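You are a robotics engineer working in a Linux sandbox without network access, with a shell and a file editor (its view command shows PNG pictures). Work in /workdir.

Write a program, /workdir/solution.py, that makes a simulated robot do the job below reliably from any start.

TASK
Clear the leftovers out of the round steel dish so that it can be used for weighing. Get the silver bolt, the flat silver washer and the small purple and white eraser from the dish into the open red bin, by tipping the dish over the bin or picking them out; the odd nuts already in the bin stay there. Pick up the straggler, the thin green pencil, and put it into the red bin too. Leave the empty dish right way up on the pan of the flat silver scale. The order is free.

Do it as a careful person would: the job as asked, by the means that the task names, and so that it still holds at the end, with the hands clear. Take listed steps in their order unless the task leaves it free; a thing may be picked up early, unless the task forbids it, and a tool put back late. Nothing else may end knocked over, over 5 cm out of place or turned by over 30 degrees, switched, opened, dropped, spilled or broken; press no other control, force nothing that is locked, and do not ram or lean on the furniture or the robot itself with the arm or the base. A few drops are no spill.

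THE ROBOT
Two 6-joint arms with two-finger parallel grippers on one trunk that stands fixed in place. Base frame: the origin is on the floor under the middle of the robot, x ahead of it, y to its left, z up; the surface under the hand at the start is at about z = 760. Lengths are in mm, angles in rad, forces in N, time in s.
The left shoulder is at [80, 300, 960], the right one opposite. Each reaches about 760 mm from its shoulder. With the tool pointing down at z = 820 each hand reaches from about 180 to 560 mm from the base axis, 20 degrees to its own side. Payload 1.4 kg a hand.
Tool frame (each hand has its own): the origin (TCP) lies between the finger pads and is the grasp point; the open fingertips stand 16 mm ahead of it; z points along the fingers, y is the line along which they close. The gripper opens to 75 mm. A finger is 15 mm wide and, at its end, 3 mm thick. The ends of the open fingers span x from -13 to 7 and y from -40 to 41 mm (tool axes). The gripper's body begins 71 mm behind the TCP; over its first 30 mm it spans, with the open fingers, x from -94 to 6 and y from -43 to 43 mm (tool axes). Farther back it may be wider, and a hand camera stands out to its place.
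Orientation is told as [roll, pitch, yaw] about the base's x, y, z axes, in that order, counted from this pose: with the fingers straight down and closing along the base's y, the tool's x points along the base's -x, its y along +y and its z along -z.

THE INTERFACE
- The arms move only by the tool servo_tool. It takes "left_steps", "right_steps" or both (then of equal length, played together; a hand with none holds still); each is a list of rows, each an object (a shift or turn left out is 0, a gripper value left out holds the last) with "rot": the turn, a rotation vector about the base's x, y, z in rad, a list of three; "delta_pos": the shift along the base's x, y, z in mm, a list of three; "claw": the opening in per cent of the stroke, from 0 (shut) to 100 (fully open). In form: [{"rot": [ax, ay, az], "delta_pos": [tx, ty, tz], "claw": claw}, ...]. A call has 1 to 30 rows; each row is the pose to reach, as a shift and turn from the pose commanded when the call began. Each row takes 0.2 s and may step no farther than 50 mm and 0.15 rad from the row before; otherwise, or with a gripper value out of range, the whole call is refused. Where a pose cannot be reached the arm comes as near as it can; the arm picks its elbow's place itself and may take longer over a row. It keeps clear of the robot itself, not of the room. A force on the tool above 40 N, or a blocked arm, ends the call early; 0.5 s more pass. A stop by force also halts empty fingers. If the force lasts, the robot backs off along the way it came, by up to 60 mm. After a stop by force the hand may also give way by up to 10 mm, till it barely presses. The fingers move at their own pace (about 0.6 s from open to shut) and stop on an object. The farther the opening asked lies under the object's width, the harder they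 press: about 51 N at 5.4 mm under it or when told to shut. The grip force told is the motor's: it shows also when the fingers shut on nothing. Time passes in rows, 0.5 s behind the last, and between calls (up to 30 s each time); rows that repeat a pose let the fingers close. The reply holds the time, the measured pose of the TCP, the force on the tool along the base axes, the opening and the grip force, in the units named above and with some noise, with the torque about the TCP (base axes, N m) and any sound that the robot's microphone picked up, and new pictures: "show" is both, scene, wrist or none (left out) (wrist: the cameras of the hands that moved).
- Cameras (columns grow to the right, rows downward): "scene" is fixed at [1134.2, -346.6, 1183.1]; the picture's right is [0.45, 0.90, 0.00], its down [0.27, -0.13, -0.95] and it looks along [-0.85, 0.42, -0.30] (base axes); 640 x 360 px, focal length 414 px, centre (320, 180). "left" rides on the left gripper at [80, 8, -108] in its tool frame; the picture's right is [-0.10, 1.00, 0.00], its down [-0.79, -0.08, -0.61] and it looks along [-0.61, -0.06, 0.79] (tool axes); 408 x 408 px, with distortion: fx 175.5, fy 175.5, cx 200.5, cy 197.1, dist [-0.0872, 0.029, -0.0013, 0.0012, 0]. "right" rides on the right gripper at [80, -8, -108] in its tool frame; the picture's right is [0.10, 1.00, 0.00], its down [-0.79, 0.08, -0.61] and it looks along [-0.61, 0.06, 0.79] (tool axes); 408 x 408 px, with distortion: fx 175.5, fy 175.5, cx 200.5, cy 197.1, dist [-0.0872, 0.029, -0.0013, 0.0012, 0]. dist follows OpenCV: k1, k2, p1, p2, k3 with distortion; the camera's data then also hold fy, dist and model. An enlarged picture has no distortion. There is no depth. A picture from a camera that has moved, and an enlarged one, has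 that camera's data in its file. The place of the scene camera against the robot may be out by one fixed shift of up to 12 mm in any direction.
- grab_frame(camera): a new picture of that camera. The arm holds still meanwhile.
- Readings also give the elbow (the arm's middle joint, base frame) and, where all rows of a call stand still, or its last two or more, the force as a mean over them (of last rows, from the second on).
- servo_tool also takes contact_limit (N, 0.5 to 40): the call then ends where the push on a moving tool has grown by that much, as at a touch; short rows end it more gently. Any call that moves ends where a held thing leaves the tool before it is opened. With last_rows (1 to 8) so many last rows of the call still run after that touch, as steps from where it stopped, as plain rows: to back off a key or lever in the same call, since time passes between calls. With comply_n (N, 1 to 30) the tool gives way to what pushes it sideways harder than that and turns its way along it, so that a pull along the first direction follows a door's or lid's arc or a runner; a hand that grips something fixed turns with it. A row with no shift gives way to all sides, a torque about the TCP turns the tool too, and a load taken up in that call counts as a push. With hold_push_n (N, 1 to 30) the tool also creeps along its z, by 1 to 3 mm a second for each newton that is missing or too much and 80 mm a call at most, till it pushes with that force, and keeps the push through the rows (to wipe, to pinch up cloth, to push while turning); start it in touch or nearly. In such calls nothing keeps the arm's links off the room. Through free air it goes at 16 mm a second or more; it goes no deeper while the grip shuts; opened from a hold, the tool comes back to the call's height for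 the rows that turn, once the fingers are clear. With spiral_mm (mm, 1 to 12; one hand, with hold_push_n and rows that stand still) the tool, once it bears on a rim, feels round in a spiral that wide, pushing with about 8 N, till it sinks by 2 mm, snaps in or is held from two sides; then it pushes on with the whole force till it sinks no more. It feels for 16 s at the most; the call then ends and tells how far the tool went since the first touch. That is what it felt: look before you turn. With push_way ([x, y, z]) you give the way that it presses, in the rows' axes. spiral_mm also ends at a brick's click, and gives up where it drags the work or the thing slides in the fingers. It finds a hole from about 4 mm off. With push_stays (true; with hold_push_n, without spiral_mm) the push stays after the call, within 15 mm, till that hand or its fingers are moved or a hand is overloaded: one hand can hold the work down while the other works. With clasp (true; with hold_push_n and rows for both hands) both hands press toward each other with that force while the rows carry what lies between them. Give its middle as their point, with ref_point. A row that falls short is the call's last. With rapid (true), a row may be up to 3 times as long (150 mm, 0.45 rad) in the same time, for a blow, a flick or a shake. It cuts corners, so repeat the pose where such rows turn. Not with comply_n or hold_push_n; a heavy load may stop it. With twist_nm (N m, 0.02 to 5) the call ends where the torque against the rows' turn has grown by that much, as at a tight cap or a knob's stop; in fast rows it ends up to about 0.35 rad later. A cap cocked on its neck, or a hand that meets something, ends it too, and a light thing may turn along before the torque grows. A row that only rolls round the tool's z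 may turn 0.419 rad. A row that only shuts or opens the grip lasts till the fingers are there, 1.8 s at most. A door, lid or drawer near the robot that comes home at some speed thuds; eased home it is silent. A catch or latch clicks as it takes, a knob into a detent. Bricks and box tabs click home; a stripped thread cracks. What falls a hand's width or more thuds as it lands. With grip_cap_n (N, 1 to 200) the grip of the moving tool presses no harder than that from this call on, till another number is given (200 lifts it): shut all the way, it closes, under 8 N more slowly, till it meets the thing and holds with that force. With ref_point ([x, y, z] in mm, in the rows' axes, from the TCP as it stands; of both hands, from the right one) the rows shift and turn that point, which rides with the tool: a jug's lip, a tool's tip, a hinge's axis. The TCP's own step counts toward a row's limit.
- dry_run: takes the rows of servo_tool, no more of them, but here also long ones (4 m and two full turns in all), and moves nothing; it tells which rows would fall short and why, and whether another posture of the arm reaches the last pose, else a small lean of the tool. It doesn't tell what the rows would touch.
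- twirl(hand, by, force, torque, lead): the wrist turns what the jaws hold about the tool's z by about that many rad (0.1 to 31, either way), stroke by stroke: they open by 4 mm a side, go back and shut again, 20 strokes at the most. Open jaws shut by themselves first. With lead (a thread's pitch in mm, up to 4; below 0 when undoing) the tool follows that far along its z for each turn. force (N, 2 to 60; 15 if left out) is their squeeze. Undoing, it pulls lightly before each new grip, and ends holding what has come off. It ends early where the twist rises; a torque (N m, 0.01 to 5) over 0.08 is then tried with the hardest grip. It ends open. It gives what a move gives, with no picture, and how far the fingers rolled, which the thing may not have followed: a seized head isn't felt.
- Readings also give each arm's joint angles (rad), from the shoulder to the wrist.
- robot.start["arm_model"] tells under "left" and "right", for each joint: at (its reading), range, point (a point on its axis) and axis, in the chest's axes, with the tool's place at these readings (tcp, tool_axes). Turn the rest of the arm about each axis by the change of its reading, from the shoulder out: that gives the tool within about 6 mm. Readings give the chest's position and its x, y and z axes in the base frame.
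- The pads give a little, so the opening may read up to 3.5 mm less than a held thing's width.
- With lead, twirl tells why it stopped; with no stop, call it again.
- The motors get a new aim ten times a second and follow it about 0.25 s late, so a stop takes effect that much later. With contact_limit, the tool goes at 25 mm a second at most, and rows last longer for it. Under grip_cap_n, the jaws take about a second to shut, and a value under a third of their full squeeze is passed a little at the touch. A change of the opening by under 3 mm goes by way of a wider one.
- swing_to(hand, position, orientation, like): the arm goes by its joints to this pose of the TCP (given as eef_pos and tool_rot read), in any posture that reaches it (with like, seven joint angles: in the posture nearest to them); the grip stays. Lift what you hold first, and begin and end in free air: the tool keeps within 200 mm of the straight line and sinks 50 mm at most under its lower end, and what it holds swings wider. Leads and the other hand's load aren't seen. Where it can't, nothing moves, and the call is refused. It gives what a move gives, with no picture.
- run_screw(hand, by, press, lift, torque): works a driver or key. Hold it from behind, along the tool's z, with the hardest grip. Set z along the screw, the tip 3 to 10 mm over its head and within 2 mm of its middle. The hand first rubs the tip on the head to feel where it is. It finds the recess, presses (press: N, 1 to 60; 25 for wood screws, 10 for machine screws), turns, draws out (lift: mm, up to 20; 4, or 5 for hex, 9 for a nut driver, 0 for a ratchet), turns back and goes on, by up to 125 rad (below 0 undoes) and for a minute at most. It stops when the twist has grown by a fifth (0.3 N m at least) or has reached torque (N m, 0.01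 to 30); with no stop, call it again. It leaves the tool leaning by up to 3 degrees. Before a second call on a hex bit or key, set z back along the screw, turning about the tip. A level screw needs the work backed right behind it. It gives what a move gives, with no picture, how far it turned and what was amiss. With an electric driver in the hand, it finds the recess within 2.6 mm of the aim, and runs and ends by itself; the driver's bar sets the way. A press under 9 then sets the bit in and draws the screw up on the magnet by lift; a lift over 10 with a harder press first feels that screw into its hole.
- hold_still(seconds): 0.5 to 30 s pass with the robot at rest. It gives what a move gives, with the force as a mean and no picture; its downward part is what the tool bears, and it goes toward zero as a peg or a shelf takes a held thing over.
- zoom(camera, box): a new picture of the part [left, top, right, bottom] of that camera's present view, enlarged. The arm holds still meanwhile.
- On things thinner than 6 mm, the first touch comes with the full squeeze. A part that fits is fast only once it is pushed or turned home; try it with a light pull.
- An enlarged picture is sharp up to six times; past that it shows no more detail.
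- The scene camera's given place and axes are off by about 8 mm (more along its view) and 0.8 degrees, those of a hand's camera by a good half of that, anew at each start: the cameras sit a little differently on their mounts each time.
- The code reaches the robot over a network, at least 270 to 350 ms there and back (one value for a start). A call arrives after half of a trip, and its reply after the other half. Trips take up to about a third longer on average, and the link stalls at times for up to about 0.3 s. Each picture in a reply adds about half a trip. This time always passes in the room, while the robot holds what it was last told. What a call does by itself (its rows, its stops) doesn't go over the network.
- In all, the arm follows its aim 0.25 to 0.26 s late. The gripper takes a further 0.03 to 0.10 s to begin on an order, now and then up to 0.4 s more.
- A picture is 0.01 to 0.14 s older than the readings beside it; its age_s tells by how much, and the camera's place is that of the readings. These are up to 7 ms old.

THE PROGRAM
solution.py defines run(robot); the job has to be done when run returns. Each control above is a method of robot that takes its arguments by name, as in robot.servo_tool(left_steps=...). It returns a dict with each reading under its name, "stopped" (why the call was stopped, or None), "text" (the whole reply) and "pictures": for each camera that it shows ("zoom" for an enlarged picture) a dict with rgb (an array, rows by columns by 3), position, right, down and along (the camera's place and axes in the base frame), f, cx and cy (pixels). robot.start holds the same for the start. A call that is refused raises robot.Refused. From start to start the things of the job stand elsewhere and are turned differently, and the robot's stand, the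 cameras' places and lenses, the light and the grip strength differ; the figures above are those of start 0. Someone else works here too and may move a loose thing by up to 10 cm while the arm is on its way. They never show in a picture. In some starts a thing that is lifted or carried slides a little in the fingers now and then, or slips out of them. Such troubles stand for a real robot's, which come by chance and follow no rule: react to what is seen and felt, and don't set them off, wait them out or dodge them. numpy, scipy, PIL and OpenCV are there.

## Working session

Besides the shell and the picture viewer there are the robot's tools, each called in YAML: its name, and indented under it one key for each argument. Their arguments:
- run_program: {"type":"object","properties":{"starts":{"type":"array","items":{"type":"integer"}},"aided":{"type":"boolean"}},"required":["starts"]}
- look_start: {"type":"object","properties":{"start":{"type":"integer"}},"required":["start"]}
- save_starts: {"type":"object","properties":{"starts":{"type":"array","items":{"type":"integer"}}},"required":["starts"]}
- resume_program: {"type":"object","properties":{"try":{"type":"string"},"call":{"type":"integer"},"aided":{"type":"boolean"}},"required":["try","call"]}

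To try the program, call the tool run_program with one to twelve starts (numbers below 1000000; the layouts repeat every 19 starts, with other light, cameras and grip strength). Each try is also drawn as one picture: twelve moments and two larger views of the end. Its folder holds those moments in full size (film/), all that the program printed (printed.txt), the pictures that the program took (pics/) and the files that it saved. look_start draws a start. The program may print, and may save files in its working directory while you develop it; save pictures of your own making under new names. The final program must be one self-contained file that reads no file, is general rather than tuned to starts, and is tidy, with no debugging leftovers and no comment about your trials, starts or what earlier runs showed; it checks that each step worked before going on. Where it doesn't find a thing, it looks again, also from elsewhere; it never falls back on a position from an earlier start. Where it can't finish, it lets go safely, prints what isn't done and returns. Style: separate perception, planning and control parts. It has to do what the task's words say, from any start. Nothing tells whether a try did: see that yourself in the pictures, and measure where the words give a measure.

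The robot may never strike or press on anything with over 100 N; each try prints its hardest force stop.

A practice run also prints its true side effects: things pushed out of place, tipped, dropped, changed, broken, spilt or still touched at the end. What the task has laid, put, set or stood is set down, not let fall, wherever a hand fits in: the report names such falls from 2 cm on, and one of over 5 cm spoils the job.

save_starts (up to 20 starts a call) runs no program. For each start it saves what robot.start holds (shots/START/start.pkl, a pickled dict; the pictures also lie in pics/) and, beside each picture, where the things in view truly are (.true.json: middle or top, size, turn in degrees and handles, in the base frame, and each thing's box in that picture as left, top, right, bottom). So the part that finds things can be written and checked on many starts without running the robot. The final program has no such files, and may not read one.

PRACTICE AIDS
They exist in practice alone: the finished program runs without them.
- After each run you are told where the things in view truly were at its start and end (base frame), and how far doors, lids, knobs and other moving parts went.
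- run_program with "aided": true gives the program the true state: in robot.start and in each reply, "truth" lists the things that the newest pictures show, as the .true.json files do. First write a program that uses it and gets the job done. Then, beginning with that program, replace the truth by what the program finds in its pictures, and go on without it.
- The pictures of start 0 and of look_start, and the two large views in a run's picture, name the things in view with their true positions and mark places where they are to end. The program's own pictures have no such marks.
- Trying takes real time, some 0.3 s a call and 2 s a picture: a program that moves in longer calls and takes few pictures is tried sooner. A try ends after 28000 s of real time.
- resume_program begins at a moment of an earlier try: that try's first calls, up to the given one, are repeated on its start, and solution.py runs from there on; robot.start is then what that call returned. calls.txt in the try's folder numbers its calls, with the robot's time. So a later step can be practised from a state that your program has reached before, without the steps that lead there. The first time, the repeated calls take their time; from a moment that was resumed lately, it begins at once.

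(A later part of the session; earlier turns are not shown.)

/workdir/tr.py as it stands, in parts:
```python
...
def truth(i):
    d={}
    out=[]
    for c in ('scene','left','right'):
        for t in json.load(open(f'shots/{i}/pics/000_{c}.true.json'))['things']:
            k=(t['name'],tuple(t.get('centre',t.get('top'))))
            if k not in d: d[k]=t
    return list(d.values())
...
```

```bash
cd /workdir && cat src/r_control.py src/s_job.py
```

```text
# ======================================================================================
# Control
# ======================================================================================

class Setback(Exception):
    """A step did not work out; the job goes on from what is seen next."""


class Link:
    """The way to the robot; keeps the latest readings."""

    def __init__(self, robot):
        self.robot, self.reading = robot, robot.start

    def call(self, control, **arguments):
        try:
            self.reading = {**self.reading, **getattr(self.robot, control)(**arguments)}
        except self.robot.Refused as refusal:
            raise Setback(f"{control} was refused: {refusal}") from refusal
        return self.reading


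class Load:
    """A held thing: its name, the tool's pose in its frame, and the opening that it was gripped with."""

    def __init__(self, name, grip, width):
        self.name, self.grip, self.width = name, grip, width

    @property
    def balls(self):
        return moved_balls(inverse(self.grip), THING_BALLS[self.name])


class Hand:
    """Moves one soft arm. Its aim leads the wanted pose by the joints' friction and the load's sag.

    In free air the aim is reckoned anew from the readings after each call, so that what is left
    of the error is made good by the next one. While the tool touches something, it is carried on.
    """

    FRICTION = np.radians([0.15, 0.45, 0.28, 0.2, 0.28, 0.22])
    STIFFNESS = np.array([80.0, 80.0, 80.0, 10.0, 10.0, 10.0]) * 1000
    MOST_ROWS = 30

    def __init__(self, link, side):
        self.link, self.side = link, side
        self.arm = Arm(link.reading["arm_model"][side], np.array(link.reading["chest position"]))
        self.aim, self.wanted, self.drift = self.tool, self.angles, np.zeros(6)
        self.load, self.bearing, self.touching = None, False, False

    @property
    def tool(self):
        axes = Rotation.from_euler("xyz", self.link.reading[self.side + "_tool_rot"]).as_matrix() @ TOOL_DOWN
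        return pose(self.link.reading[self.side + "_eef_pos"], axes)

    @property
    def angles(self):
        return self.arm.inverse(self.tool)

    @property
    def width(self):
        return self.link.reading[self.side + "_grip_width"]

    def balls_in_view(self, with_load=True):
        """Balls, in the tool frame, for all that hides a part of this hand's own picture."""
        load = [self.load.balls] if self.load and with_load else []
        return np.vstack([finger_balls(self.width), PALM_BALLS, *load])

    def balls(self):
        """Balls, in the base frame, that fill the forearm, the hand and its load."""
        shape = np.vstack([self.balls_in_view(), CAMERA_BALLS])
        return np.vstack([moved_balls(self.tool, shape), np.column_stack(self.arm.link_balls(self.angles))])

    def aim_for(self, q):
        lead = self.FRICTION * self.drift
        if self.load and self.bearing:
            weight, centre = THING_WEIGHTS[self.load.name], inverse(self.load.grip)[None, :3, 3]
            heights = apply(self.arm.forward(q + 1e-4 * np.eye(7, 6)), centre)[:, 0, 2]
            lead = lead * (1 + 0.18 * weight) + weight * (heights[:6] - heights[6]) / 1e-4 / self.STIFFNESS
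        return self.arm.forward(np.clip(q + lead, self.arm.limits[:, 0] + 0.01, self.arm.limits[:, 1] - 0.01))

    def play(self, aims, opening):
        """Sends aims to the robot, in as few calls as its limits allow."""
        aims = np.vstack([blend(a, b, 45, 0.14) for a, b in zip([self.aim] + aims[:-1], aims)])
        for first in range(0, len(aims), self.MOST_ROWS):
            part = aims[first:first + self.MOST_ROWS]
            rows = [{"delta_pos": (aim[:3, 3] - self.aim[:3, 3]).tolist(),
                     "rot": turn_vector(aim[:3, :3] @ self.aim[:3, :3].T).tolist()} for aim in part]
            if opening is not None:
                rows = [{**row, "claw": 100 * opening / STROKE} for row in rows]
            stopped = self.link.call("servo_tool", **{self.side + "_steps": rows})["stopped"]
            self.aim = part[-1]
            if stopped:
                self.aim, self.touching = self.aim_for(self.angles), False
                raise Setback(f"the {self.side} arm was stopped: {stopped}")

    def follow(self, tools, opening=None, touching=False, rows=24):
        """Moves along tool poses, and corrects the aim after so many rows each time."""
        for part in np.array_split(self.arm.inverse(np.asarray(tools)), -(-len(tools) // rows)):
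            aims, before = [], self.wanted if self.touching else self.angles
            for q in part:
                self.drift, before = np.clip(self.drift + (q - before) / 0.004, -1, 1), q
                aims.append(self.aim_for(q))
            self.play(aims + aims[-1:], opening)
            self.wanted, self.touching = part[-1], touching
            if not touching:
                self.aim = self.aim_for(self.angles)
                distance, angle = gap(self.tool, self.arm.forward(self.wanted))
                if distance > 35 or angle > 0.2:
                    raise Setback(f"the {self.side} arm fell short")

    def slide(self, goal, step=15.0, **how):
        """Moves straight to a pose."""
        self.follow(blend(self.tool, goal, step), **how)

    def settle(self, goal, within=2.0):
        for _ in range(3):
            if gap(self.tool, goal)[0] > within:
                self.slide(goal)

    def set_opening(self, opening):
        self.play([self.aim] * 5, opening)

    def touch_down(self, goal, deepest=30.0):
        """Sinks until the tool lags behind; gives how far over goal it met something, or None."""
        for depth in np.arange(10.0, deepest + 1, 10.0):
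            start = self.arm.forward(self.wanted) if self.touching else self.tool
            self.follow(blend(start, shifted(goal, -UP * depth), 5.0), touching=True)
            if self.tool[2, 3] - (goal[2, 3] - depth) > 6.0:
                return self.tool[2, 3] - goal[2, 3]
        return None

    def ease(self):
        """Stops pressing: aims at where the tool is, and leaves a load's weight to what it stands on."""
        self.bearing = False
        self.drift = np.zeros(6)
        self.wanted = self.angles
        self.follow([self.tool] * 2, touching=True)

    def release(self, opening):
        self.ease()
        self.load = None
        self.set_opening(opening)


# ======================================================================================
# The job
# ======================================================================================

class Job:
    """Keeps what is known of the things, and works through the steps until all are done."""

    BENCH = ((-100, -500), (750, 720))
    GOOD = {"bin": 0.3, "dish": 0.5, "scale": 0.5, "pencil": 0.4}
    LOOK_DISTANCE = {"bin": 340.0, "dish": 250.0, "scale": 320.0, "pencil": 270.0}
    HOVER = 55.0

    def __init__(self, robot):
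        self.link = Link(robot)
        self.hands = {side: Hand(self.link, side) for side in HANDS}
        self.eyes = Eyes(self.link, self.hands)
        self.things, self.tilts, self.contents = {}, {}, []

    # ---- getting about ----

    def other(self, hand):
        return next(other for other in self.hands.values() if other is not hand)

    def planner(self, hand, among_arms=False):
        return Planner(hand.arm, self.things, self.other(hand).balls()[::3] if among_arms else None)

    def travel(self, hand, goal, opening=None, upright=False):
        """Moves through free air, clear of all that is known."""
        load = hand.load
        way = self.planner(hand, True).way(hand.tool, goal, max(hand.width, opening or 0), load and load.balls,
                                           (load.name,) if load else (), inverse(load.grip)[:3, 2] if upright else None)
        if way is None:
            raise Setback(f"no clear way for the {hand.side} hand")
        hand.follow(way, opening)

    def park(self, hand):
        parking = self.planner(hand).parking()
        if gap(hand.tool, parking)[0] > 30:
            self.travel(hand, parking, STROKE)

    def use(self, side):
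        """The hand of that side, with the other one out of its way."""
        self.park(self.other(self.hands[side]))
        return self.hands[side]

    # ---- looking ----

    def survey(self):
        """Raises both hands, and finds the things roughly with the scene camera."""
        views = [self.eyes.view_of("scene", self.link.reading["pictures"]["scene"])]
        for hand in self.hands.values():
            hand.slide(shifted(hand.tool, UP * 120), 30)
        self.use("left")
        views.append(self.eyes.view("scene"))
        for name, shape in SHAPES.items():
            sightings = [sighting for view in views for sighting in [shape.find(view, TABLE, *self.BENCH)] if sighting]
            if sightings:
                self.things[name] = max(sightings, key=lambda sighting: sighting.weight).frame
                self.things[name][2, 3] = TABLE

    def spot(self, name, view, around, reach=130.0):
        """Looks for a thing near a pose in one view, and keeps its place if it is there."""
        sighting = SHAPES[name].find(view, around[2, 3], around[:2, 3] - reach, around[:2, 3] + reach)
        trace(self, "spot", name, sighting, view)
        if sighting is None or sighting.weight < self.GOOD[name] or np.abs(sighting.frame - around)[:2, 3].max() > reach + 40:
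            return None
        self.things[name], self.tilts[name] = sighting.frame, sighting.tilt
        return sighting

    def plan_look(self, hand, name, frame, near=None, earlier=()):
        load = hand.load
        return self.planner(hand).look(apply(frame, KEY_POINTS[name]), self.LOOK_DISTANCE[name], self.eyes.hand_camera(hand.side),
                                       hand.balls_in_view(), hand.tool if near is None else near,
                                       load and load.balls, (load.name,) if load else (), earlier)

    def look_at(self, hand, name, frame, near=None, earlier=()):
        merit, tool = self.plan_look(hand, name, frame, near, earlier)
        if not np.isfinite(merit):
            raise Setback(f"no view of the {name}")
        self.travel(hand, tool, None if hand.load else STROKE)
        return self.eyes.view(hand.side)

    def locate(self, hand, name, near=None):
        """Finds a thing with a hand's camera, from up to three sides, and gives the last view."""
        earlier = []
        for _ in range(3):
            view = self.look_at(hand, name, self.things[name], near, earlier)
            sighting = self.spot(name, view, self.things[name])
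            if sighting and sighting.seen > 0.7:
                return view
            earlier.append(view.camera.place)
        if not sighting:
            raise Setback(f"the {name} is not where it was")
        return view

    # ---- picking up ----

    def pick(self, hand, name, choose, opening):
        """Hovers over the grasp that choose gives, follows the thing if it has moved, and grips it."""
        planned_for, (tool, grip) = self.things[name], choose()
        self.travel(hand, hover_over(tool, self.HOVER), opening)
        for _ in range(5):
            hand.settle(hover_over(tool, self.HOVER), 3.0)
            before = self.things[name]
            if not self.spot(name, self.eyes.view(hand.side), before):
                raise Setback(f"the {name} is not under the hand")
            now = self.things[name]
            if name == "dish":
                now = self.things[name] = pose(now[:3, 3], before[:3, :3])
            elif now[:3, 0] @ before[:3, 0] < 0:
                now = self.things[name] = now @ flat_pose(0, 0, 0, np.pi)
            tool, (distance, angle) = now @ inverse(before) @ tool, gap(before, now)
            if distance < 9 and angle < 0.1:
                break
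            if gap(planned_for, now)[0] > 30 or gap(planned_for, now)[1] > 0.2:
                planned_for, (tool, grip) = now, choose()
                self.travel(hand, hover_over(tool, self.HOVER), opening)
        else:
            raise Setback(f"the {name} does not stay still")
        hand.slide(hover_over(tool, 22), 12)
        if name == "pencil":
            hand.settle(shifted(tool, UP * 18))
            met = hand.touch_down(tool)
            hand.ease()
        else:
            hand.slide(tool, 8)
            hand.settle(tool)
            hand.ease()
        trace(self, "down", name, tool)
        hand.set_opening(0)
        trace(self, "shut", name, hand.width)
        if not GRIP_WIDTHS[name][0] < hand.width < GRIP_WIDTHS[name][1]:
            hand.release(opening)
            hand.slide(hover_over(hand.tool, self.HOVER))
            raise Setback(f"the fingers missed the {name}")
        hand.load = Load(name, grip, hand.width)
        if name == "pencil":
            level = hand.tool[2, 3] + FINGERTIP * hand.tool[2, 2]
            around = pose((*self.things[name][:2, 3], level), self.things[name][:3, :3])
            if self.spot(name, self.eyes.view(hand.side, False), around):
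                hand.load.grip = inverse(self.things[name]) @ hand.tool
        hand.bearing = True
        hand.slide(shifted(tool, UP * 70), 12)
        self.check_hold(hand)

    def check_hold(self, hand):
        load = hand.load
        trace(self, "hold", load.name, hand.width)
        if hand.width < GRIP_WIDTHS[load.name][0]:
            hand.load = None
            raise Setback(f"the {load.name} slipped from the fingers")
        if load.name == "dish":
            grip, support = SHAPES["dish"].fit_held(self.eyes.view(hand.side, False), load.grip)
            trace(self, "held", support, load.grip, grip)
            if support > 0.4:
                load.grip = grip

    # ---- the pencil ----

    def pencil_plan(self, planner, pencil):
        """(merit, tool pose, grip) of the best grasp that also lets the pencil into the bin."""
        best = (-np.inf, None, None)
        for merit, tool, grip in planner.pencil_grasps(pencil)[:20]:
            if merit > best[0]:
                best = max(best, (merit + planner.pencil_into_bin(grip)[0], tool, grip), key=lambda plan: plan[0])
        return best

    def pencil_to_bin(self):
        hand = self.use("left")
        self.locate(hand, "pencil")

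        def choose():
            merit, tool, grip = self.pencil_plan(self.planner(hand), self.things["pencil"])
            trace(self, "pencil plan", merit)
            if not np.isfinite(merit):
                raise Setback("the pencil is out of the left hand's reach")
            return tool, grip

        self.pick(hand, "pencil", choose, Planner.PENCIL_OPENING)
        self.locate(hand, "bin", self.planner(hand).pencil_into_bin(hand.load.grip)[2])
        self.check_hold(hand)
        merit, low, over = self.planner(hand).pencil_into_bin(hand.load.grip)
        trace(self, "into bin", merit, self.tilts["bin"])
        low, over = (pose(tool[:3, 3], turn(-self.tilts["bin"]) @ tool[:3, :3]) for tool in (low, over))
        self.travel(hand, over)
        hand.settle(over)
        self.check_hold(hand)
        hand.follow(blend(over, shifted(low, UP * 25), 12), rows=6)
        met = hand.touch_down(low)
        trace(self, "met", met)
        hand.release(22)
        hand.follow(blend(hand.tool, over, 12), rows=7)
        del self.things["pencil"]

    # ---- the dish ----

    def pan(self):
        return apply(self.things["scale"], SCALE_PAN[None])[0]

    def dish_plan(self, planner, to_pour):
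        """(merit, tool pose, grip) of the best grasp for pouring and then for the scale, or for that alone."""
        best, known = (-np.inf, None, None), {}
        for merit, tool, grip in planner.dish_grasps(self.things["dish"], self.contents):
            key = grip.tobytes()
            if key not in known and merit > best[0]:
                placing = planner.dish_place(grip, self.pan())[0]
                known[key] = planner.pour(grip)[0] + max(placing, -2.0) if to_pour else placing
                best = max(best, (merit + known[key], tool, grip), key=lambda plan: plan[0])
        return best

    def pick_dish(self, hand, to_pour):
        self.locate(hand, "dish")

        def choose():
            merit, tool, grip = self.dish_plan(self.planner(hand), to_pour)
            trace(self, "dish plan", merit)
            if not np.isfinite(merit):
                raise Setback(f"the dish is out of the {hand.side} hand's reach")
            return tool, grip

        self.pick(hand, "dish", choose, Planner.DISH_OPENING)

    def pour(self, hand):
        merit, path = self.planner(hand).pour(hand.load.grip)
        trace(self, "pour", merit)
        if path is None:
            raise Setback("no way to tip the dish over the bin")
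        self.travel(hand, path[0], upright=True)
        hand.settle(path[0], 4.0)
        self.check_hold(hand)
        hand.follow(path, rows=8)
        hand.follow(path[-1:].repeat(4, axis=0))
        trace(self, "poured")
        hand.follow(path[::-2], rows=12)
        self.check_hold(hand)

    def set_dish_down(self, hand, spot):
        merit, tool = self.planner(hand).dish_place(hand.load.grip, spot)
        self.travel(hand, shifted(tool, UP * 45), upright=True)
        self.check_hold(hand)
        merit, tool = self.planner(hand).dish_place(hand.load.grip, spot)
        trace(self, "place", merit)
        self.travel(hand, shifted(tool, UP * 45))
        hand.slide(shifted(tool, UP * 22))
        hand.settle(shifted(tool, UP * 22), 3.0)
        met = hand.touch_down(tool)
        trace(self, "met", met)
        self.things["dish"] = pose(spot)
        hand.release(Planner.DISH_OPENING)
        trace(self, "released")
        hand.slide(hover_over(hand.tool, self.HOVER), 12)

    def do(self):
        self.survey()
        hand = self.use("left")
        self.locate(hand, "bin")
        if self.pencil_plan(self.planner(hand), self.things["pencil"])[0] > -2:
            self.pencil_to_bin()
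            self.locate(hand, "bin")
        home = self.things["dish"][:3, 3]
        self.locate(hand, "scale")
        self.pick_dish(hand, True)
        self.pour(hand)
        if self.planner(hand).dish_place(hand.load.grip, self.pan())[0] < -1.5:
            self.set_dish_down(hand, home)
            hand = self.use("right")
            self.locate(hand, "scale")
            self.pick_dish(hand, False)
        self.set_dish_down(hand, self.pan())
        self.locate(hand, "dish")
        self.locate(self.use("left"), "bin")
        self.park(self.hands["left"])


def run(robot):
    Job(robot).do()
```

```bash
cd /workdir && cat t15.py dbg.py cal.py devtail.py build.py lib.py tr.py vv.py
```

```text
from cal import *
import time
def field(view,blur):
    g=view.grey; slope=(cv2.Sobel(g,cv2.CV_32F,1,0)+1j*cv2.Sobel(g,cv2.CV_32F,0,1))/8
    e=slope**2/(np.abs(slope)**2+0.02**2)*view.free
    e=np.dstack([e.real,e.imag]).astype(np.float32)
    return cv2.GaussianBlur(e,(0,0),blur)-0.7*cv2.GaussianBlur(e,(0,0),3*blur+3)
def score(view,F,frames,pts,along):
    p=view.camera.project(apply(frames,pts)); a=unit(view.camera.project(apply(frames,pts+along))-p)
    e=sample(F,p); return -(e[...,0]*(a[...,0]**2-a[...,1]**2)+e[...,1]*2*a[...,0]*a[...,1]).mean(-1)
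def placer(view,guess):
    def place(n):
        spin=turn(n[...,4:]@np.eye(3)[:2])
        return pose(view.pivot-spin@view.pivot,spin)@pose(guess[:3,3]+n[...,:3],about(UP,n[...,3])@guess[:3,:3])
    return place
def search(S,view,guess,spread,seed=0):
    rnd=np.random.default_rng(seed); place=placer(view,guess); o=S.outline
    px,nn=o.seen_by(view.camera,guess); w=np.flatnonzero(S.chosen(view,guess,px,nn)[0])
    n=rnd.normal(size=(4000,6))*spread
    for blur,keep,jit,step in((3.5,150,.25,3),(2.5,60,.12,2),(1.5,30,.06,2),(1.0,15,.03,1),(1.0,1,0,1)):
        sc=score(view,field(view,blur),place(n),o.points[w[::step]],o.along[w[::step]])-0.002*np.sum((n/spread)**2,1)
        b=np.argsort(-sc)[:keep]; best=n[b[0]],sc[b[0]]
        n=np.vstack([n[b],np.repeat(n[b],1200//keep,0)+rnd.normal(size=(1200//keep*keep,6))*spread*jit])
    return best,place(best[0])
def dish_views(runs):
    for run in runs:
        vs={n for n,name,cf,sg in V(run) if name=='dish'}
        for d in load(run):
            if d['n'] in vs and 'dish' in d['th']: d['run']=run; yield d
if __name__=='__main__':
    ims=[]; keep=[]
    for d in dish_views(['007_start0']+['008_start%d'%i for i in (2,3,4,5,6,7,8,9,10,11,12)]):
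        v=d['view']; t0=time.time(); (n,sc),f=search(SHAPES['dish'],v,d['th']['dish'],np.array([14,14,8,1e-3,.045,.045]))
        keep.append((d,f,sc))
        im=d['pic']['rgb'].copy(); o=SHAPES['dish'].outline; px,nn=o.seen_by(v.camera,f)
        for u in px[SHAPES['dish'].chosen(v,f,px,nn)[0]]: cv2.circle(im,tuple(np.round(u).astype(int).tolist()),0,(0,255,255))
        c=np.clip(px.mean(0).astype(int),(110,80),(298,300)); im=cv2.resize(im[c[1]-80:c[1]+80,c[0]-110:c[0]+110],None,fx=1,fy=1)
        cv2.putText(im,'%s:%d %.2f'%(d['run'][9:],d['n'],sc),(3,12),0,.45,(255,255,0)); ims.append(im)
    print(len(ims),time.time()-t0); sheet(ims,8,'v/a.png'); pickle.dump([(d['run'],d['n'],f,sc) for d,f,sc in keep],open('dishfits.pkl','wb'))
from lib import *
from vv import *
import t4
np.set_printoptions(precision=2,suppress=True,linewidth=200)
NAMES={'dish':'steel parts dish','bin':'parts bin','scale':'kitchen scale','pencil':'pencil'}
def V(run): return pickle.load(open(f'/workdir/runs/{run}/views.pkl','rb'))
def pic(l,n): 
    ps=l[n][2]['pictures']; k=list(ps)[0]; return k,ps[k]
def rp(r,h): return pose(r[h+'_eef_pos'],Rotation.from_euler('xyz',r[h+'_tool_rot']).as_matrix()@TOOL_DOWN)
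def shot(run,n,rows=300):
    l=L(run); c,p=pic(l,n); im=p['rgb'].copy()
    for m,name,cf,sg in V(run):
        if m==n and sg:
            f=sg[0]
            if c in HANDS:
                piv=rp(l[n][2],c)[:3,3]; sp=turn(-sg[3]); f=pose(piv-sp@piv,sp)@f
            t4.draw(im,Camera.of(p).at(cf),{name:f})
    im=im[:rows]; cv2.putText(im,f'{run[-7:]}:{n}',(3,12),0,.45,(255,255,0)); return im
def show(items,cols=4,name='v/a.png',rows=260): sheet([shot(r,n,rows) for r,n in items],cols,name)
from dbg import *
class FL:
    def __init__(s,r): s.reading=r
def load(run):
    """yields (n, side, view, q, things, reading)"""
    l=L(run); link=FL(l[0][2]); hands={h:Hand(link,h) for h in HANDS}; eyes=Eyes(link,hands); T={}
    for n,(name,k,r) in enumerate(l):
        link.reading=r
        for c,p in r['pictures'].items():
            if c in HANDS and n: eyes.learn_mount(hands[c],p)
    out=[]
    for n,(name,k,r) in enumerate(l):
        link.reading=r
        for t in r.get('truth',[]): T[t['name']]=t
        for c,p in r['pictures'].items():
            if c in HANDS:
                th={}
                for nm,tn in NAMES.items():
                    t=T.get(tn)
                    if t and t['tilt']<2 and t['foot_top_z'][0]<780: th[nm]=flat_pose(*t['centre'][:2],t['foot_top_z'][0],np.radians(t['yaw']))
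                out.append(dict(n=n,side=c,view=eyes.view_of(c,p),q=hands[c].angles,th=th,width=hands[c].width,arm=hands[c].arm,pic=p))
    return out
def nudged(frame,x,pivot):
    spin=turn(x[:3]); return pose(spin@(frame[:3,3]-pivot)+pivot+x[3:],spin@frame[:3,:3])
def matches(d,cam,reach,names=('bin','dish','scale')):
    v=d['view']; c0=v.camera; v.camera=cam; M=[]
    for n in names:
        if n in d['th'] and np.linalg.norm(d['th'][n][:3,3]-cam.place)<560 and not(n=='dish' and 1<d['width']<10):
            m=SHAPES[n].match(v,d['th'][n],reach)
            if m: M.append((apply(d['th'][n],SHAPES[n].outline.points[m[0]]),m[1],m[2],m[3]))
    v.camera=c0
    return [np.concatenate(a) for a in zip(*M)] if M else None
def bundle(D,model,prior,reaches=(12,12,8,8,6,4,3,3,2)):
    x=np.zeros(len(prior))
    for reach in reaches:
        Ms=[(d,m) for d in D for m in [matches(d,model(d,x),reach)] if m]
        f=lambda x: np.concatenate([m[3]*np.sum((model(d,x).project(m[0])-m[1])*m[2],1) for d,m in Ms]+[x/prior*1.5])
        x=least_squares(f,x,loss='cauchy',f_scale=max(.7,reach/4),x_scale=prior,max_nfev=6).x
    return x
def joint_model(d,x):
    v=d['view']; arm=d['arm']; mount=inverse(v.tool)@v.camera.frame
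    tool=arm.forward(d['q']+x[:6])
    return v.camera.at(tool@pose(x[9:12],np.eye(3))@mount@pose(axes=turn(x[6:9])))
PRIOR=np.array([.02,.02,.02,.05,.05,.05,.01,.01,.01,2,2,2])
if __name__=='__main__':
  np.set_printoptions(precision=1,suppress=True,linewidth=200)
  for run in sys.argv[1:]:
    D=[d for d in load(run) if d['side']=='left' and d['n']]
    x=bundle(D,joint_model,PRIOR); print(run,'dq',np.degrees(x[:6]),'mount',np.degrees(x[6:9]),x[9:])
    ims=[]
    for d in D:
        cam=joint_model(d,x); piv=d['view'].pivot
        y=bundle([d],lambda d,y:cam.at(nudged(cam.frame,y,piv)),np.array([.02]*3+[8]*3),(5,4,3,2))
        m=matches(d,cam.at(nudged(cam.frame,y,piv)),2)
        e=d['arm'].forward(d['q']+x[:6]); t=d['view'].tool
        print('  %2d w%2.0f q'%(d['n'],d['width']),np.degrees(d['q']).round(0),'model',e[:3,3]-t[:3,3],np.degrees(turn_vector(e[:3,:3]@t[:3,:3].T)),'rest',y[3:],np.degrees(y[:3]),m and len(m[0]))
        ims.append(t4.draw(d['pic']['rgb'].copy(),cam,d['th'])[:260])
    sheet(ims,4,f'v/c{run[-2:]}.png')
import sys, time, pickle, traceback
np.set_printoptions(precision=2,suppress=True,linewidth=200)
_NAMES={'dish':'steel parts dish','bin':'parts bin','scale':'kitchen scale','pencil':'pencil'}
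_T={}; _LOG=[]; _OUT=None; _VIEWS=[]
def _short(t): return '%s%s y%s t%s'%(t['name'][-6:],[int(x) for x in t['centre']],t.get('yaw'),t.get('tilt',0))
def _say(*a): print(*a,file=_OUT,flush=True)
class _Rec:
    def __init__(s,robot):
        s._r=robot; s.start=robot.start; s.Refused=robot.Refused; _LOG.append(('start',{},robot.start)); s.note(robot.start)
    def note(s,r):
        for t in r.get('truth',[]):
            if t['name'] in(*_NAMES.values(),'bolt','washer','eraser'):
                old=_T.get(t['name']); _T[t['name']]=t
                if old and np.linalg.norm(np.subtract(old['centre'],t['centre']))>3 and t['name'] in('parts bin','kitchen scale'): _say('   !!! MOVED',_short(old),_short(t))
        for l in r['text'].split('\n'):
            if l.startswith('heard') : _say('   ',len(_LOG)-1,r['time'],l)
        if r.get('stopped'): _say('   STOPPED',r['stopped'])
    def __getattr__(s,n):
        f=getattr(s._r,n)
        def call(**k):
            r=f(**k); _LOG.append((n,k,r)); s.note(r); return r
        return call
def trace(job,what,*a):
    head='%3d %5.1f %s'%(len(_LOG)-1,job.link.reading['time'],what)
    if what=='spot':
        name,sg,view=a; t=_T.get(_NAMES[name]); o=''
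        if sg is not None:
            o='%s yaw %.0f w%.2f s%.2f tilt %s'%(sg.frame[:3,3].round(0),np.degrees(yaw_of(sg.frame)),sg.weight,sg.seen,np.degrees(sg.tilt[:2]).round(1))
            if t: o+=' | err %s %.0f'%((sg.frame[:3,3]-t['centre']+UP*t['size'][2]/2).round(0),0 if name=='dish' else np.degrees(wrap(yaw_of(sg.frame)-np.radians(t['yaw']))))
        _say(head,name,o); _VIEWS.append((len(_LOG)-1,name,view.camera.frame,sg and (sg.frame,sg.support,sg.seen,sg.tilt)))
    elif what=='held':
        d=inverse(a[2])@a[1]; _say(head,'%.2f'%a[0],d[:3,3],np.degrees(turn_vector(d[:3,:3])),_short(_T[_NAMES['dish']]) if _T else '')
    elif what=='down':
        h=min(job.hands.values(),key=lambda h:gap(h.tool,a[1])[0]); _say(head,a[0],h.tool[:3,3]-a[1][:3,3],_short(_T[_NAMES[a[0]]]) if _T else '')
    else: _say(head,*[np.round(x,2) if isinstance(x,(float,np.ndarray)) else x for x in a])
_run=run
def run(robot):
    global _OUT
    _OUT=open('out.txt','w'); t0=time.time(); c0=time.process_time()
    try: _run(_Rec(robot))
    except Exception: _say(traceback.format_exc()); print(traceback.format_exc().splitlines()[-1])
    finally:
        _say('real %.0f cpu %.0f'%(time.time()-t0,time.process_time()-c0),[_short(t) for t in _T.values()])
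        pickle.dump(_LOG,open('log.pkl','wb')); pickle.dump(_VIEWS,open('views.pkl','wb'))
"""build.py dev|final : concatenate src into solution.py"""
import glob,re,sys
code=''.join(open(f).read() for f in sorted(glob.glob('/workdir/src/[a-y]_*.py')))
if sys.argv[1]=='final':
    code=re.sub(r'(?m)^ *trace\(self, .*\n','',code)
else:
    code+='\n\n'+open('/workdir/devtail.py').read()
open('/workdir/solution.py','w').write(code)
import glob
for _f in sorted(glob.glob('/workdir/src/[a-y]_*.py')):
    exec(compile(open(_f).read(), _f, 'exec'))
import json,pickle,sys,glob
def truth(i):
    d={}
    out=[]
    for c in ('scene','left','right'):
        for t in json.load(open(f'shots/{i}/pics/000_{c}.true.json'))['things']:
            k=(t['name'],tuple(t.get('centre',t.get('top'))))
            if k not in d: d[k]=t
    return list(d.values())
def start(i): return pickle.load(open(f'shots/{i}/start.pkl','rb'))
if __name__=='__main__':
  for i in map(int,sys.argv[1:]):
    s=start(i)
    print('==',i,s['left_eef_pos'],s['right_eef_pos'],s['chest position'],s['pictures']['scene']['position'],s['pictures']['scene']['f'])
    for t in truth(i):
        if t['name'] in('park button','console power switch','kitchen scale tare button'): continue
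        print('  ',t['name'],[int(x) for x in t.get('centre',t.get('top'))],[int(x) for x in t.get('size',[])],t.get('yaw'),t.get('tilt') or '',t.get('foot_top_z',''))
import cv2,numpy as np,pickle,sys
def sheet(ims,cols,name,size=None):
    size=size or (ims[0].shape[1],ims[0].shape[0])
    ims=[cv2.resize(i,size,interpolation=cv2.INTER_AREA) for i in ims]
    while len(ims)%cols: ims.append(ims[0]*0)
    cv2.imwrite(name,np.vstack([np.hstack(ims[j:j+cols]) for j in range(0,len(ims),cols)])[:,:,::-1])
def L(d): return pickle.load(open(f'/workdir/runs/{d}/log.pkl','rb'))
import functools
@functools.lru_cache(3)
def L(d):
    l=pickle.load(open(f'/workdir/runs/{d}/log.pkl','rb')); cur={}; out=[]
    for n,k,r in l:
        cur={**cur,**r}; out.append((n,k,cur))
    return out
```

```bash
cd /workdir
cat > t16.py <<'E'
from tr import *
for i in range(19):
    T={t['name']:t for t in truth(i)}
    o='%2d'%i
    for n in('steel parts dish','pencil','parts bin','kitchen scale'):
        t=T.get(n); o+=' | '+('%4d %4d %3d y%4d %s'%(*t['centre'],t['yaw'],'x'.join(str(int(s)) for s in t['size'])) if t else '-')
    print(o)
E
python t16.py; cat runs/008_start2/out.txt runs/008_start9/out.txt | cut -c1-170
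```

```text
 0 |  520  126 781 y -90 150x146x42 |  509  -26 764 y  16 172x8x8 |  475  352 822 y-147 150x235x125 |  500 -174 769 y -90 170x220x18
 1 |  520  180 781 y -90 150x146x42 |  426   14 764 y 159 172x8x8 |  483  402 822 y   1 150x235x125 |  500 -120 769 y -90 170x220x18
 2 |  559   60 781 y -90 150x146x42 |  509  -41 764 y   2 172x8x8 |  448  322 822 y -25 150x235x125 |  539 -240 769 y -90 170x220x18
 3 |  551  110 781 y -90 150x146x42 |  529  -41 764 y   8 172x8x8 |  492  378 822 y-125 150x235x125 |  531 -190 769 y -90 170x220x18
 4 |  470  228 781 y -90 150x146x42 |  411   75 764 y  29 172x8x8 |  411  496 822 y 122 150x235x125 |  450  -72 769 y -90 170x220x18
 5 |  520   33 781 y -90 150x146x42 |  497 -125 764 y 159 172x8x8 |  459  374 822 y-153 150x235x125 |  500 -267 769 y -90 170x220x18
 6 |  520   89 781 y -90 150x146x42 |  439  -48 764 y-179 172x8x8 |  493  298 822 y-114 150x235x125 |  500 -211 769 y -90 170x220x18
 7 |  245  420 781 y -45 150x146x42 |  377  326 764 y  48 172x8x8 |   30  577 822 y -49 150x235x125 |  443  194 769 y -45 170x220x18
 8 |  536   60 781 y -90 150x146x42 |  628  -86 764 y  -8 172x8x8 |  501  291 822 y-147 150x235x125 |  516 -240 769 y -90 170x220x18
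 9 |  520  182 781 y -90 150x146x42 |  488   35 764 y 156 172x8x8 |  450  391 822 y  89 150x235x125 |  500 -118 769 y -90 170x220x18
10 |  570  144 781 y -90 150x146x42 |  472  -27 764 y-166 172x8x8 |  601  406 822 y   2 150x235x125 |  550 -156 769 y -90 170x220x18
11 |  551  110 781 y -90 150x146x42 |  457  -25 764 y-177 172x8x8 |  492  376 822 y-158 150x235x125 |  531 -190 769 y -90 170x220x18
12 |  520  111 781 y -90 150x146x42 |  589   -2 764 y 168 172x8x8 |  445  364 822 y  30 150x235x125 |  500 -189 769 y -90 170x220x18
13 |  470  115 781 y -90 150x146x42 |  357  -24 764 y -32 172x8x8 |  459  378 822 y 171 150x235x125 |  450 -185 769 y -90 170x220x18
14 |  520   92 781 y -90 150x146x42 |  444  -33 764 y -13 172x8x8 |  477  434 822 y 166 150x235x125 |  500 -208 769 y -90 170x220x18
15 |  520  146 781 y -90 150x146x42 |  461  -25 764 y   8 172x8x8 |  449  403 822 y 163 150x235x125 |  500 -154 769 y -90 170x220x18
16 |  520  164 781 y -90 150x146x42 |  550   42 764 y   6 172x8x8 |  484  479 822 y 147 150x235x125 |  500 -136 769 y -90 170x220x18
17 |  514   10 781 y -90 150x146x42 |  509 -108 764 y 166 172x8x8 |  416  260 822 y  34 150x235x125 |  494 -290 769 y -90 170x220x18
18 |  520  168 781 y -90 150x146x42 |  432   24 764 y -28 172x8x8 |  480  447 822 y   4 150x235x125 |  500 -132 769 y -90 170x220x18
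  6  14.7 spot bin [457. 334. 760.] yaw -27 w0.58 s1.00 tilt [1.5 0.7] | err [ 9. 12.  0.] -2
  8  20.1 spot pencil [511. -46. 760.] yaw 2 w0.92 s1.00 tilt [0. 0.] | err [ 2. -5.  0.] -0
  8  20.1 pencil plan -0.28
 10  26.5 spot pencil [520. -41. 760.] yaw 2 w0.71 s0.50 tilt [0. 0.] | err [11. -0.  0.] 0
 12  28.3 spot pencil [528. -41. 760.] yaw 2 w0.73 s1.00 tilt [0. 0.] | err [19.  0.  0.] 0
 16  35.8 down pencil [ 0.63 -0.97  6.44] pencil[509, -41, 764] y2.0 t0
 17  37.9 shut pencil 5.4
 18  37.9 spot pencil [509. -41. 767.] yaw 2 w0.39 s0.50 tilt [0. 0.] | err [ 0. -2.  6.] 1
 19  40.8 hold pencil 5.4
 22  48.0 spot bin [444. 329. 753.] yaw -25 w0.71 s0.90 tilt [-0.9 -1.5] | err [-4.  7. -7.] 0
 22  48.0 hold pencil 5.4
 22  48.0 into bin -0.09 [-0.02 -0.03 -0.  ]
 23  53.3 hold pencil 5.4
 26  60.3 met 14.22
 32  72.2 spot bin [457. 335. 757.] yaw -27 w0.50 s0.94 tilt [0.9 0.7] | err [ 9. 13. -2.] -2
 34  78.4 spot scale [ 540. -244.  766.] yaw -89 w0.92 s1.00 tilt [-0.2  1. ] | err [ 1. -4.  6.] 1
 36  82.3 spot dish [581.  62. 762.] yaw 1 w0.51 s1.00 tilt [ 0.2 -3.9] | err [22.  2.  2.] 0
 36  82.3 dish plan -3.11
 38  89.7 spot dish [560.  59. 765.] yaw -0 w0.64 s1.00 tilt [-0.6  0.8] | err [ 1. -1.  5.] 0
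 41  93.2 spot dish [551.  60. 767.] yaw -1 w0.61 s1.00 tilt [0.2 1.6] | err [-8.  0.  7.] 0
 44  98.9 down dish [ 0.27 -1.14  0.32] s dish[559, 60, 781] y-90.0 t0
 45 100.9 shut dish 3.1
   STOPPED stopped in row 8 (left hand): the held thing left the tool; the commanded pose is now the measured one
Traceback (most recent call last):
  File "solution.py", line 1513, in run
    try: _run(_Rec(robot))
         ~~~~^^^^^^^^^^^^^
  File "solution.py", line 1471, in run
    Job(robot).do()
    ~~~~~~~~~~~~~^^
  File "solution.py", line 1457, in do
    self.pick_dish(hand, True)
    ~~~~~~~~~~~~~~^^^^^^^^^^^^
  File "solution.py", line 1416, in pick_dish
    self.pick(hand, "dish", choose, Planner.DISH_OPENING)
    ~~~~~~~~~^^^^^^^^^^^^^^^^^^^^^^^^^^^^^^^^^^^^^^^^^^^^
  File "solution.py", line 1338, in pick
    hand.slide(shifted(tool, UP * 70), 12)
    ~~~~~~~~~~^^^^^^^^^^^^^^^^^^^^^^^^^^^^
  File "solution.py", line 1164, in slide
    self.follow(blend(self.tool, goal, step), **how)
    ~~~~~~~~~~~^^^^^^^^^^^^^^^^^^^^^^^^^^^^^^^^^^^^^
  File "solution.py", line 1154, in follow
    self.play(aims + aims[-1:], opening)
    ~~~~~~~~~^^^^^^^^^^^^^^^^^^^^^^^^^^^
  File "solution.py", line 1145, in play
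    raise Setback(f"the {self.side} arm was stopped: {stopped}")
<run_path>.Setback: the left arm was stopped: stopped in row 8 (left hand): the held thing left the tool; the commanded pose is now the measured one

real 136 cpu 9 ['bolt[583, 68, 783] y-60.0 t0', 'ts bin[448, 322, 822] y-25.0 t0', 'eraser[521, 64, 780] y-70.0 t0', 'washer[551, 86, 775] y-62.0 t0', 'pencil[429, 320, 7
  6  16.3 spot bin [447. 394. 765.] yaw 88 w0.69 s0.97 tilt [-1.8  3.7] | err [-3.  3.  6.] -1
  8  22.1 spot pencil [459.  37. 760.] yaw 155 w0.05 s1.00 tilt [0. 0.] | err [-29.   2.   0.] -1
 10  25.3 spot pencil [497.  20. 760.] yaw 156 w0.64 s0.50 tilt [0. 0.] | err [  9. -15.   0.] 0
 12  29.8 spot pencil [500.  23. 760.] yaw 157 w0.68 s1.00 tilt [0. 0.] | err [ 12. -12.   0.] 1
 12  29.8 pencil plan -0.59
 14  34.9 spot pencil [496.  25. 760.] yaw 155 w0.69 s1.00 tilt [0. 0.] | err [  8. -10.   0.] -1
 18  42.4 down pencil [ 1.06 -1.48  3.54] pencil[488, 35, 764] y156.0 t0
 19  44.7 shut pencil 6.3
 20  44.7 spot pencil [484.  30. 765.] yaw 155 w0.39 s0.50 tilt [0. 0.] | err [-4. -5.  5.] -0
 21  47.6 hold pencil 6.3
 23  52.4 spot bin [451. 399. 764.] yaw 89 w0.61 s0.95 tilt [-1.9  2.2] | err [1. 8. 5.] -0
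 23  52.4 hold pencil 6.3
 23  52.4 into bin -0.45 [-0.03  0.04 -0.  ]
 24  56.4 hold pencil 6.2
 28  65.0 met -11.16
 34  78.0 spot bin [448. 391. 765.] yaw 88 w0.65 s0.96 tilt [-1.8  3.5] | err [-2. -0.  5.] -1
 36  83.9 spot scale [ 505. -130.  767.] yaw -91 w0.65 s0.94 tilt [ 1.1 -0.4] | err [  5. -12.   7.] -1
 38  88.2 spot dish [531. 174. 764.] yaw -1 w0.60 s1.00 tilt [-0.1 -1.8] | err [11. -8.  4.] 0
 38  88.2 dish plan -1.75
 41  98.1 spot dish [557. 197. 769.] yaw -0 w0.54 s0.90 tilt [ 0.8 -0.1] | err [37. 15.  9.] 0
 41  98.1 dish plan -1.75
 43 102.3 spot dish [522. 176. 771.] yaw 0 w0.61 s0.97 tilt [-0.4  0.7] | err [ 2. -6. 11.] 0
 43 102.3 dish plan -1.75
 46 108.0 spot dish [509. 176. 772.] yaw 2 w0.68 s0.95 tilt [-0.2  1.8] | err [-11.  -6.  12.] 0
 48 110.0 spot dish [509. 175. 772.] yaw -7 w0.67 s0.97 tilt [-0.3  1.9] | err [-11.  -7.  12.] 0
 51 115.6 down dish [ 0.45  0.53 -0.08] s dish[520, 182, 781] y-90.0 t0
 52 117.7 shut dish 3.1
 53 120.2 hold dish 3.1
 54 120.2 held 0.67 [-5.63 -0.44  2.56] [-4.96  0.79 -0.1 ] s dish[504, 172, 839] y-106.0 t7
 54 120.2 pour -0.86
 55 126.6 hold dish 2.5
 56 126.6 held 0.56 [-1.37 -0.01  1.12] [-0.46 -0.03 -1.66] s dish[405, 476, 960] y-177.0 t21
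    59 134.7 heard: thud
 61 138.9 poured
 63 144.8 hold dish 2.1
 64 144.8 held 0.44 [ 2.27 -0.15  0.43] [ 1.18 23.87 -1.06] s dish[410, 472, 954] y-180.0 t24
Traceback (most recent call last):
  File "solution.py", line 1513, in run
    try: _run(_Rec(robot))
         ~~~~^^^^^^^^^^^^^
  File "solution.py", line 1471, in run
    Job(robot).do()
    ~~~~~~~~~~~~~^^
  File "solution.py", line 1460, in do
    self.set_dish_down(hand, home)
    ~~~~~~~~~~~~~~~~~~^^^^^^^^^^^^
  File "solution.py", line 1434, in set_dish_down
    self.travel(hand, shifted(tool, UP * 45), upright=True)
    ~~~~~~~~~~~^^^^^^^^^^^^^^^^^^^^^^^^^^^^^^^^^^^^^^^^^^^^
  File "solution.py", line 1228, in travel
    raise Setback(f"no clear way for the {hand.side} hand")
<run_path>.Setback: no clear way for the left hand

real 206 cpu 17 ['bolt[408, 390, 769] y158.0 t172', 'ts bin[450, 391, 822] y89.0 t0', 'eraser[362, 374, 770] y-68.0 t180', 'washer[384, 416, 770] y-141.0 t157', 'pencil[4
```

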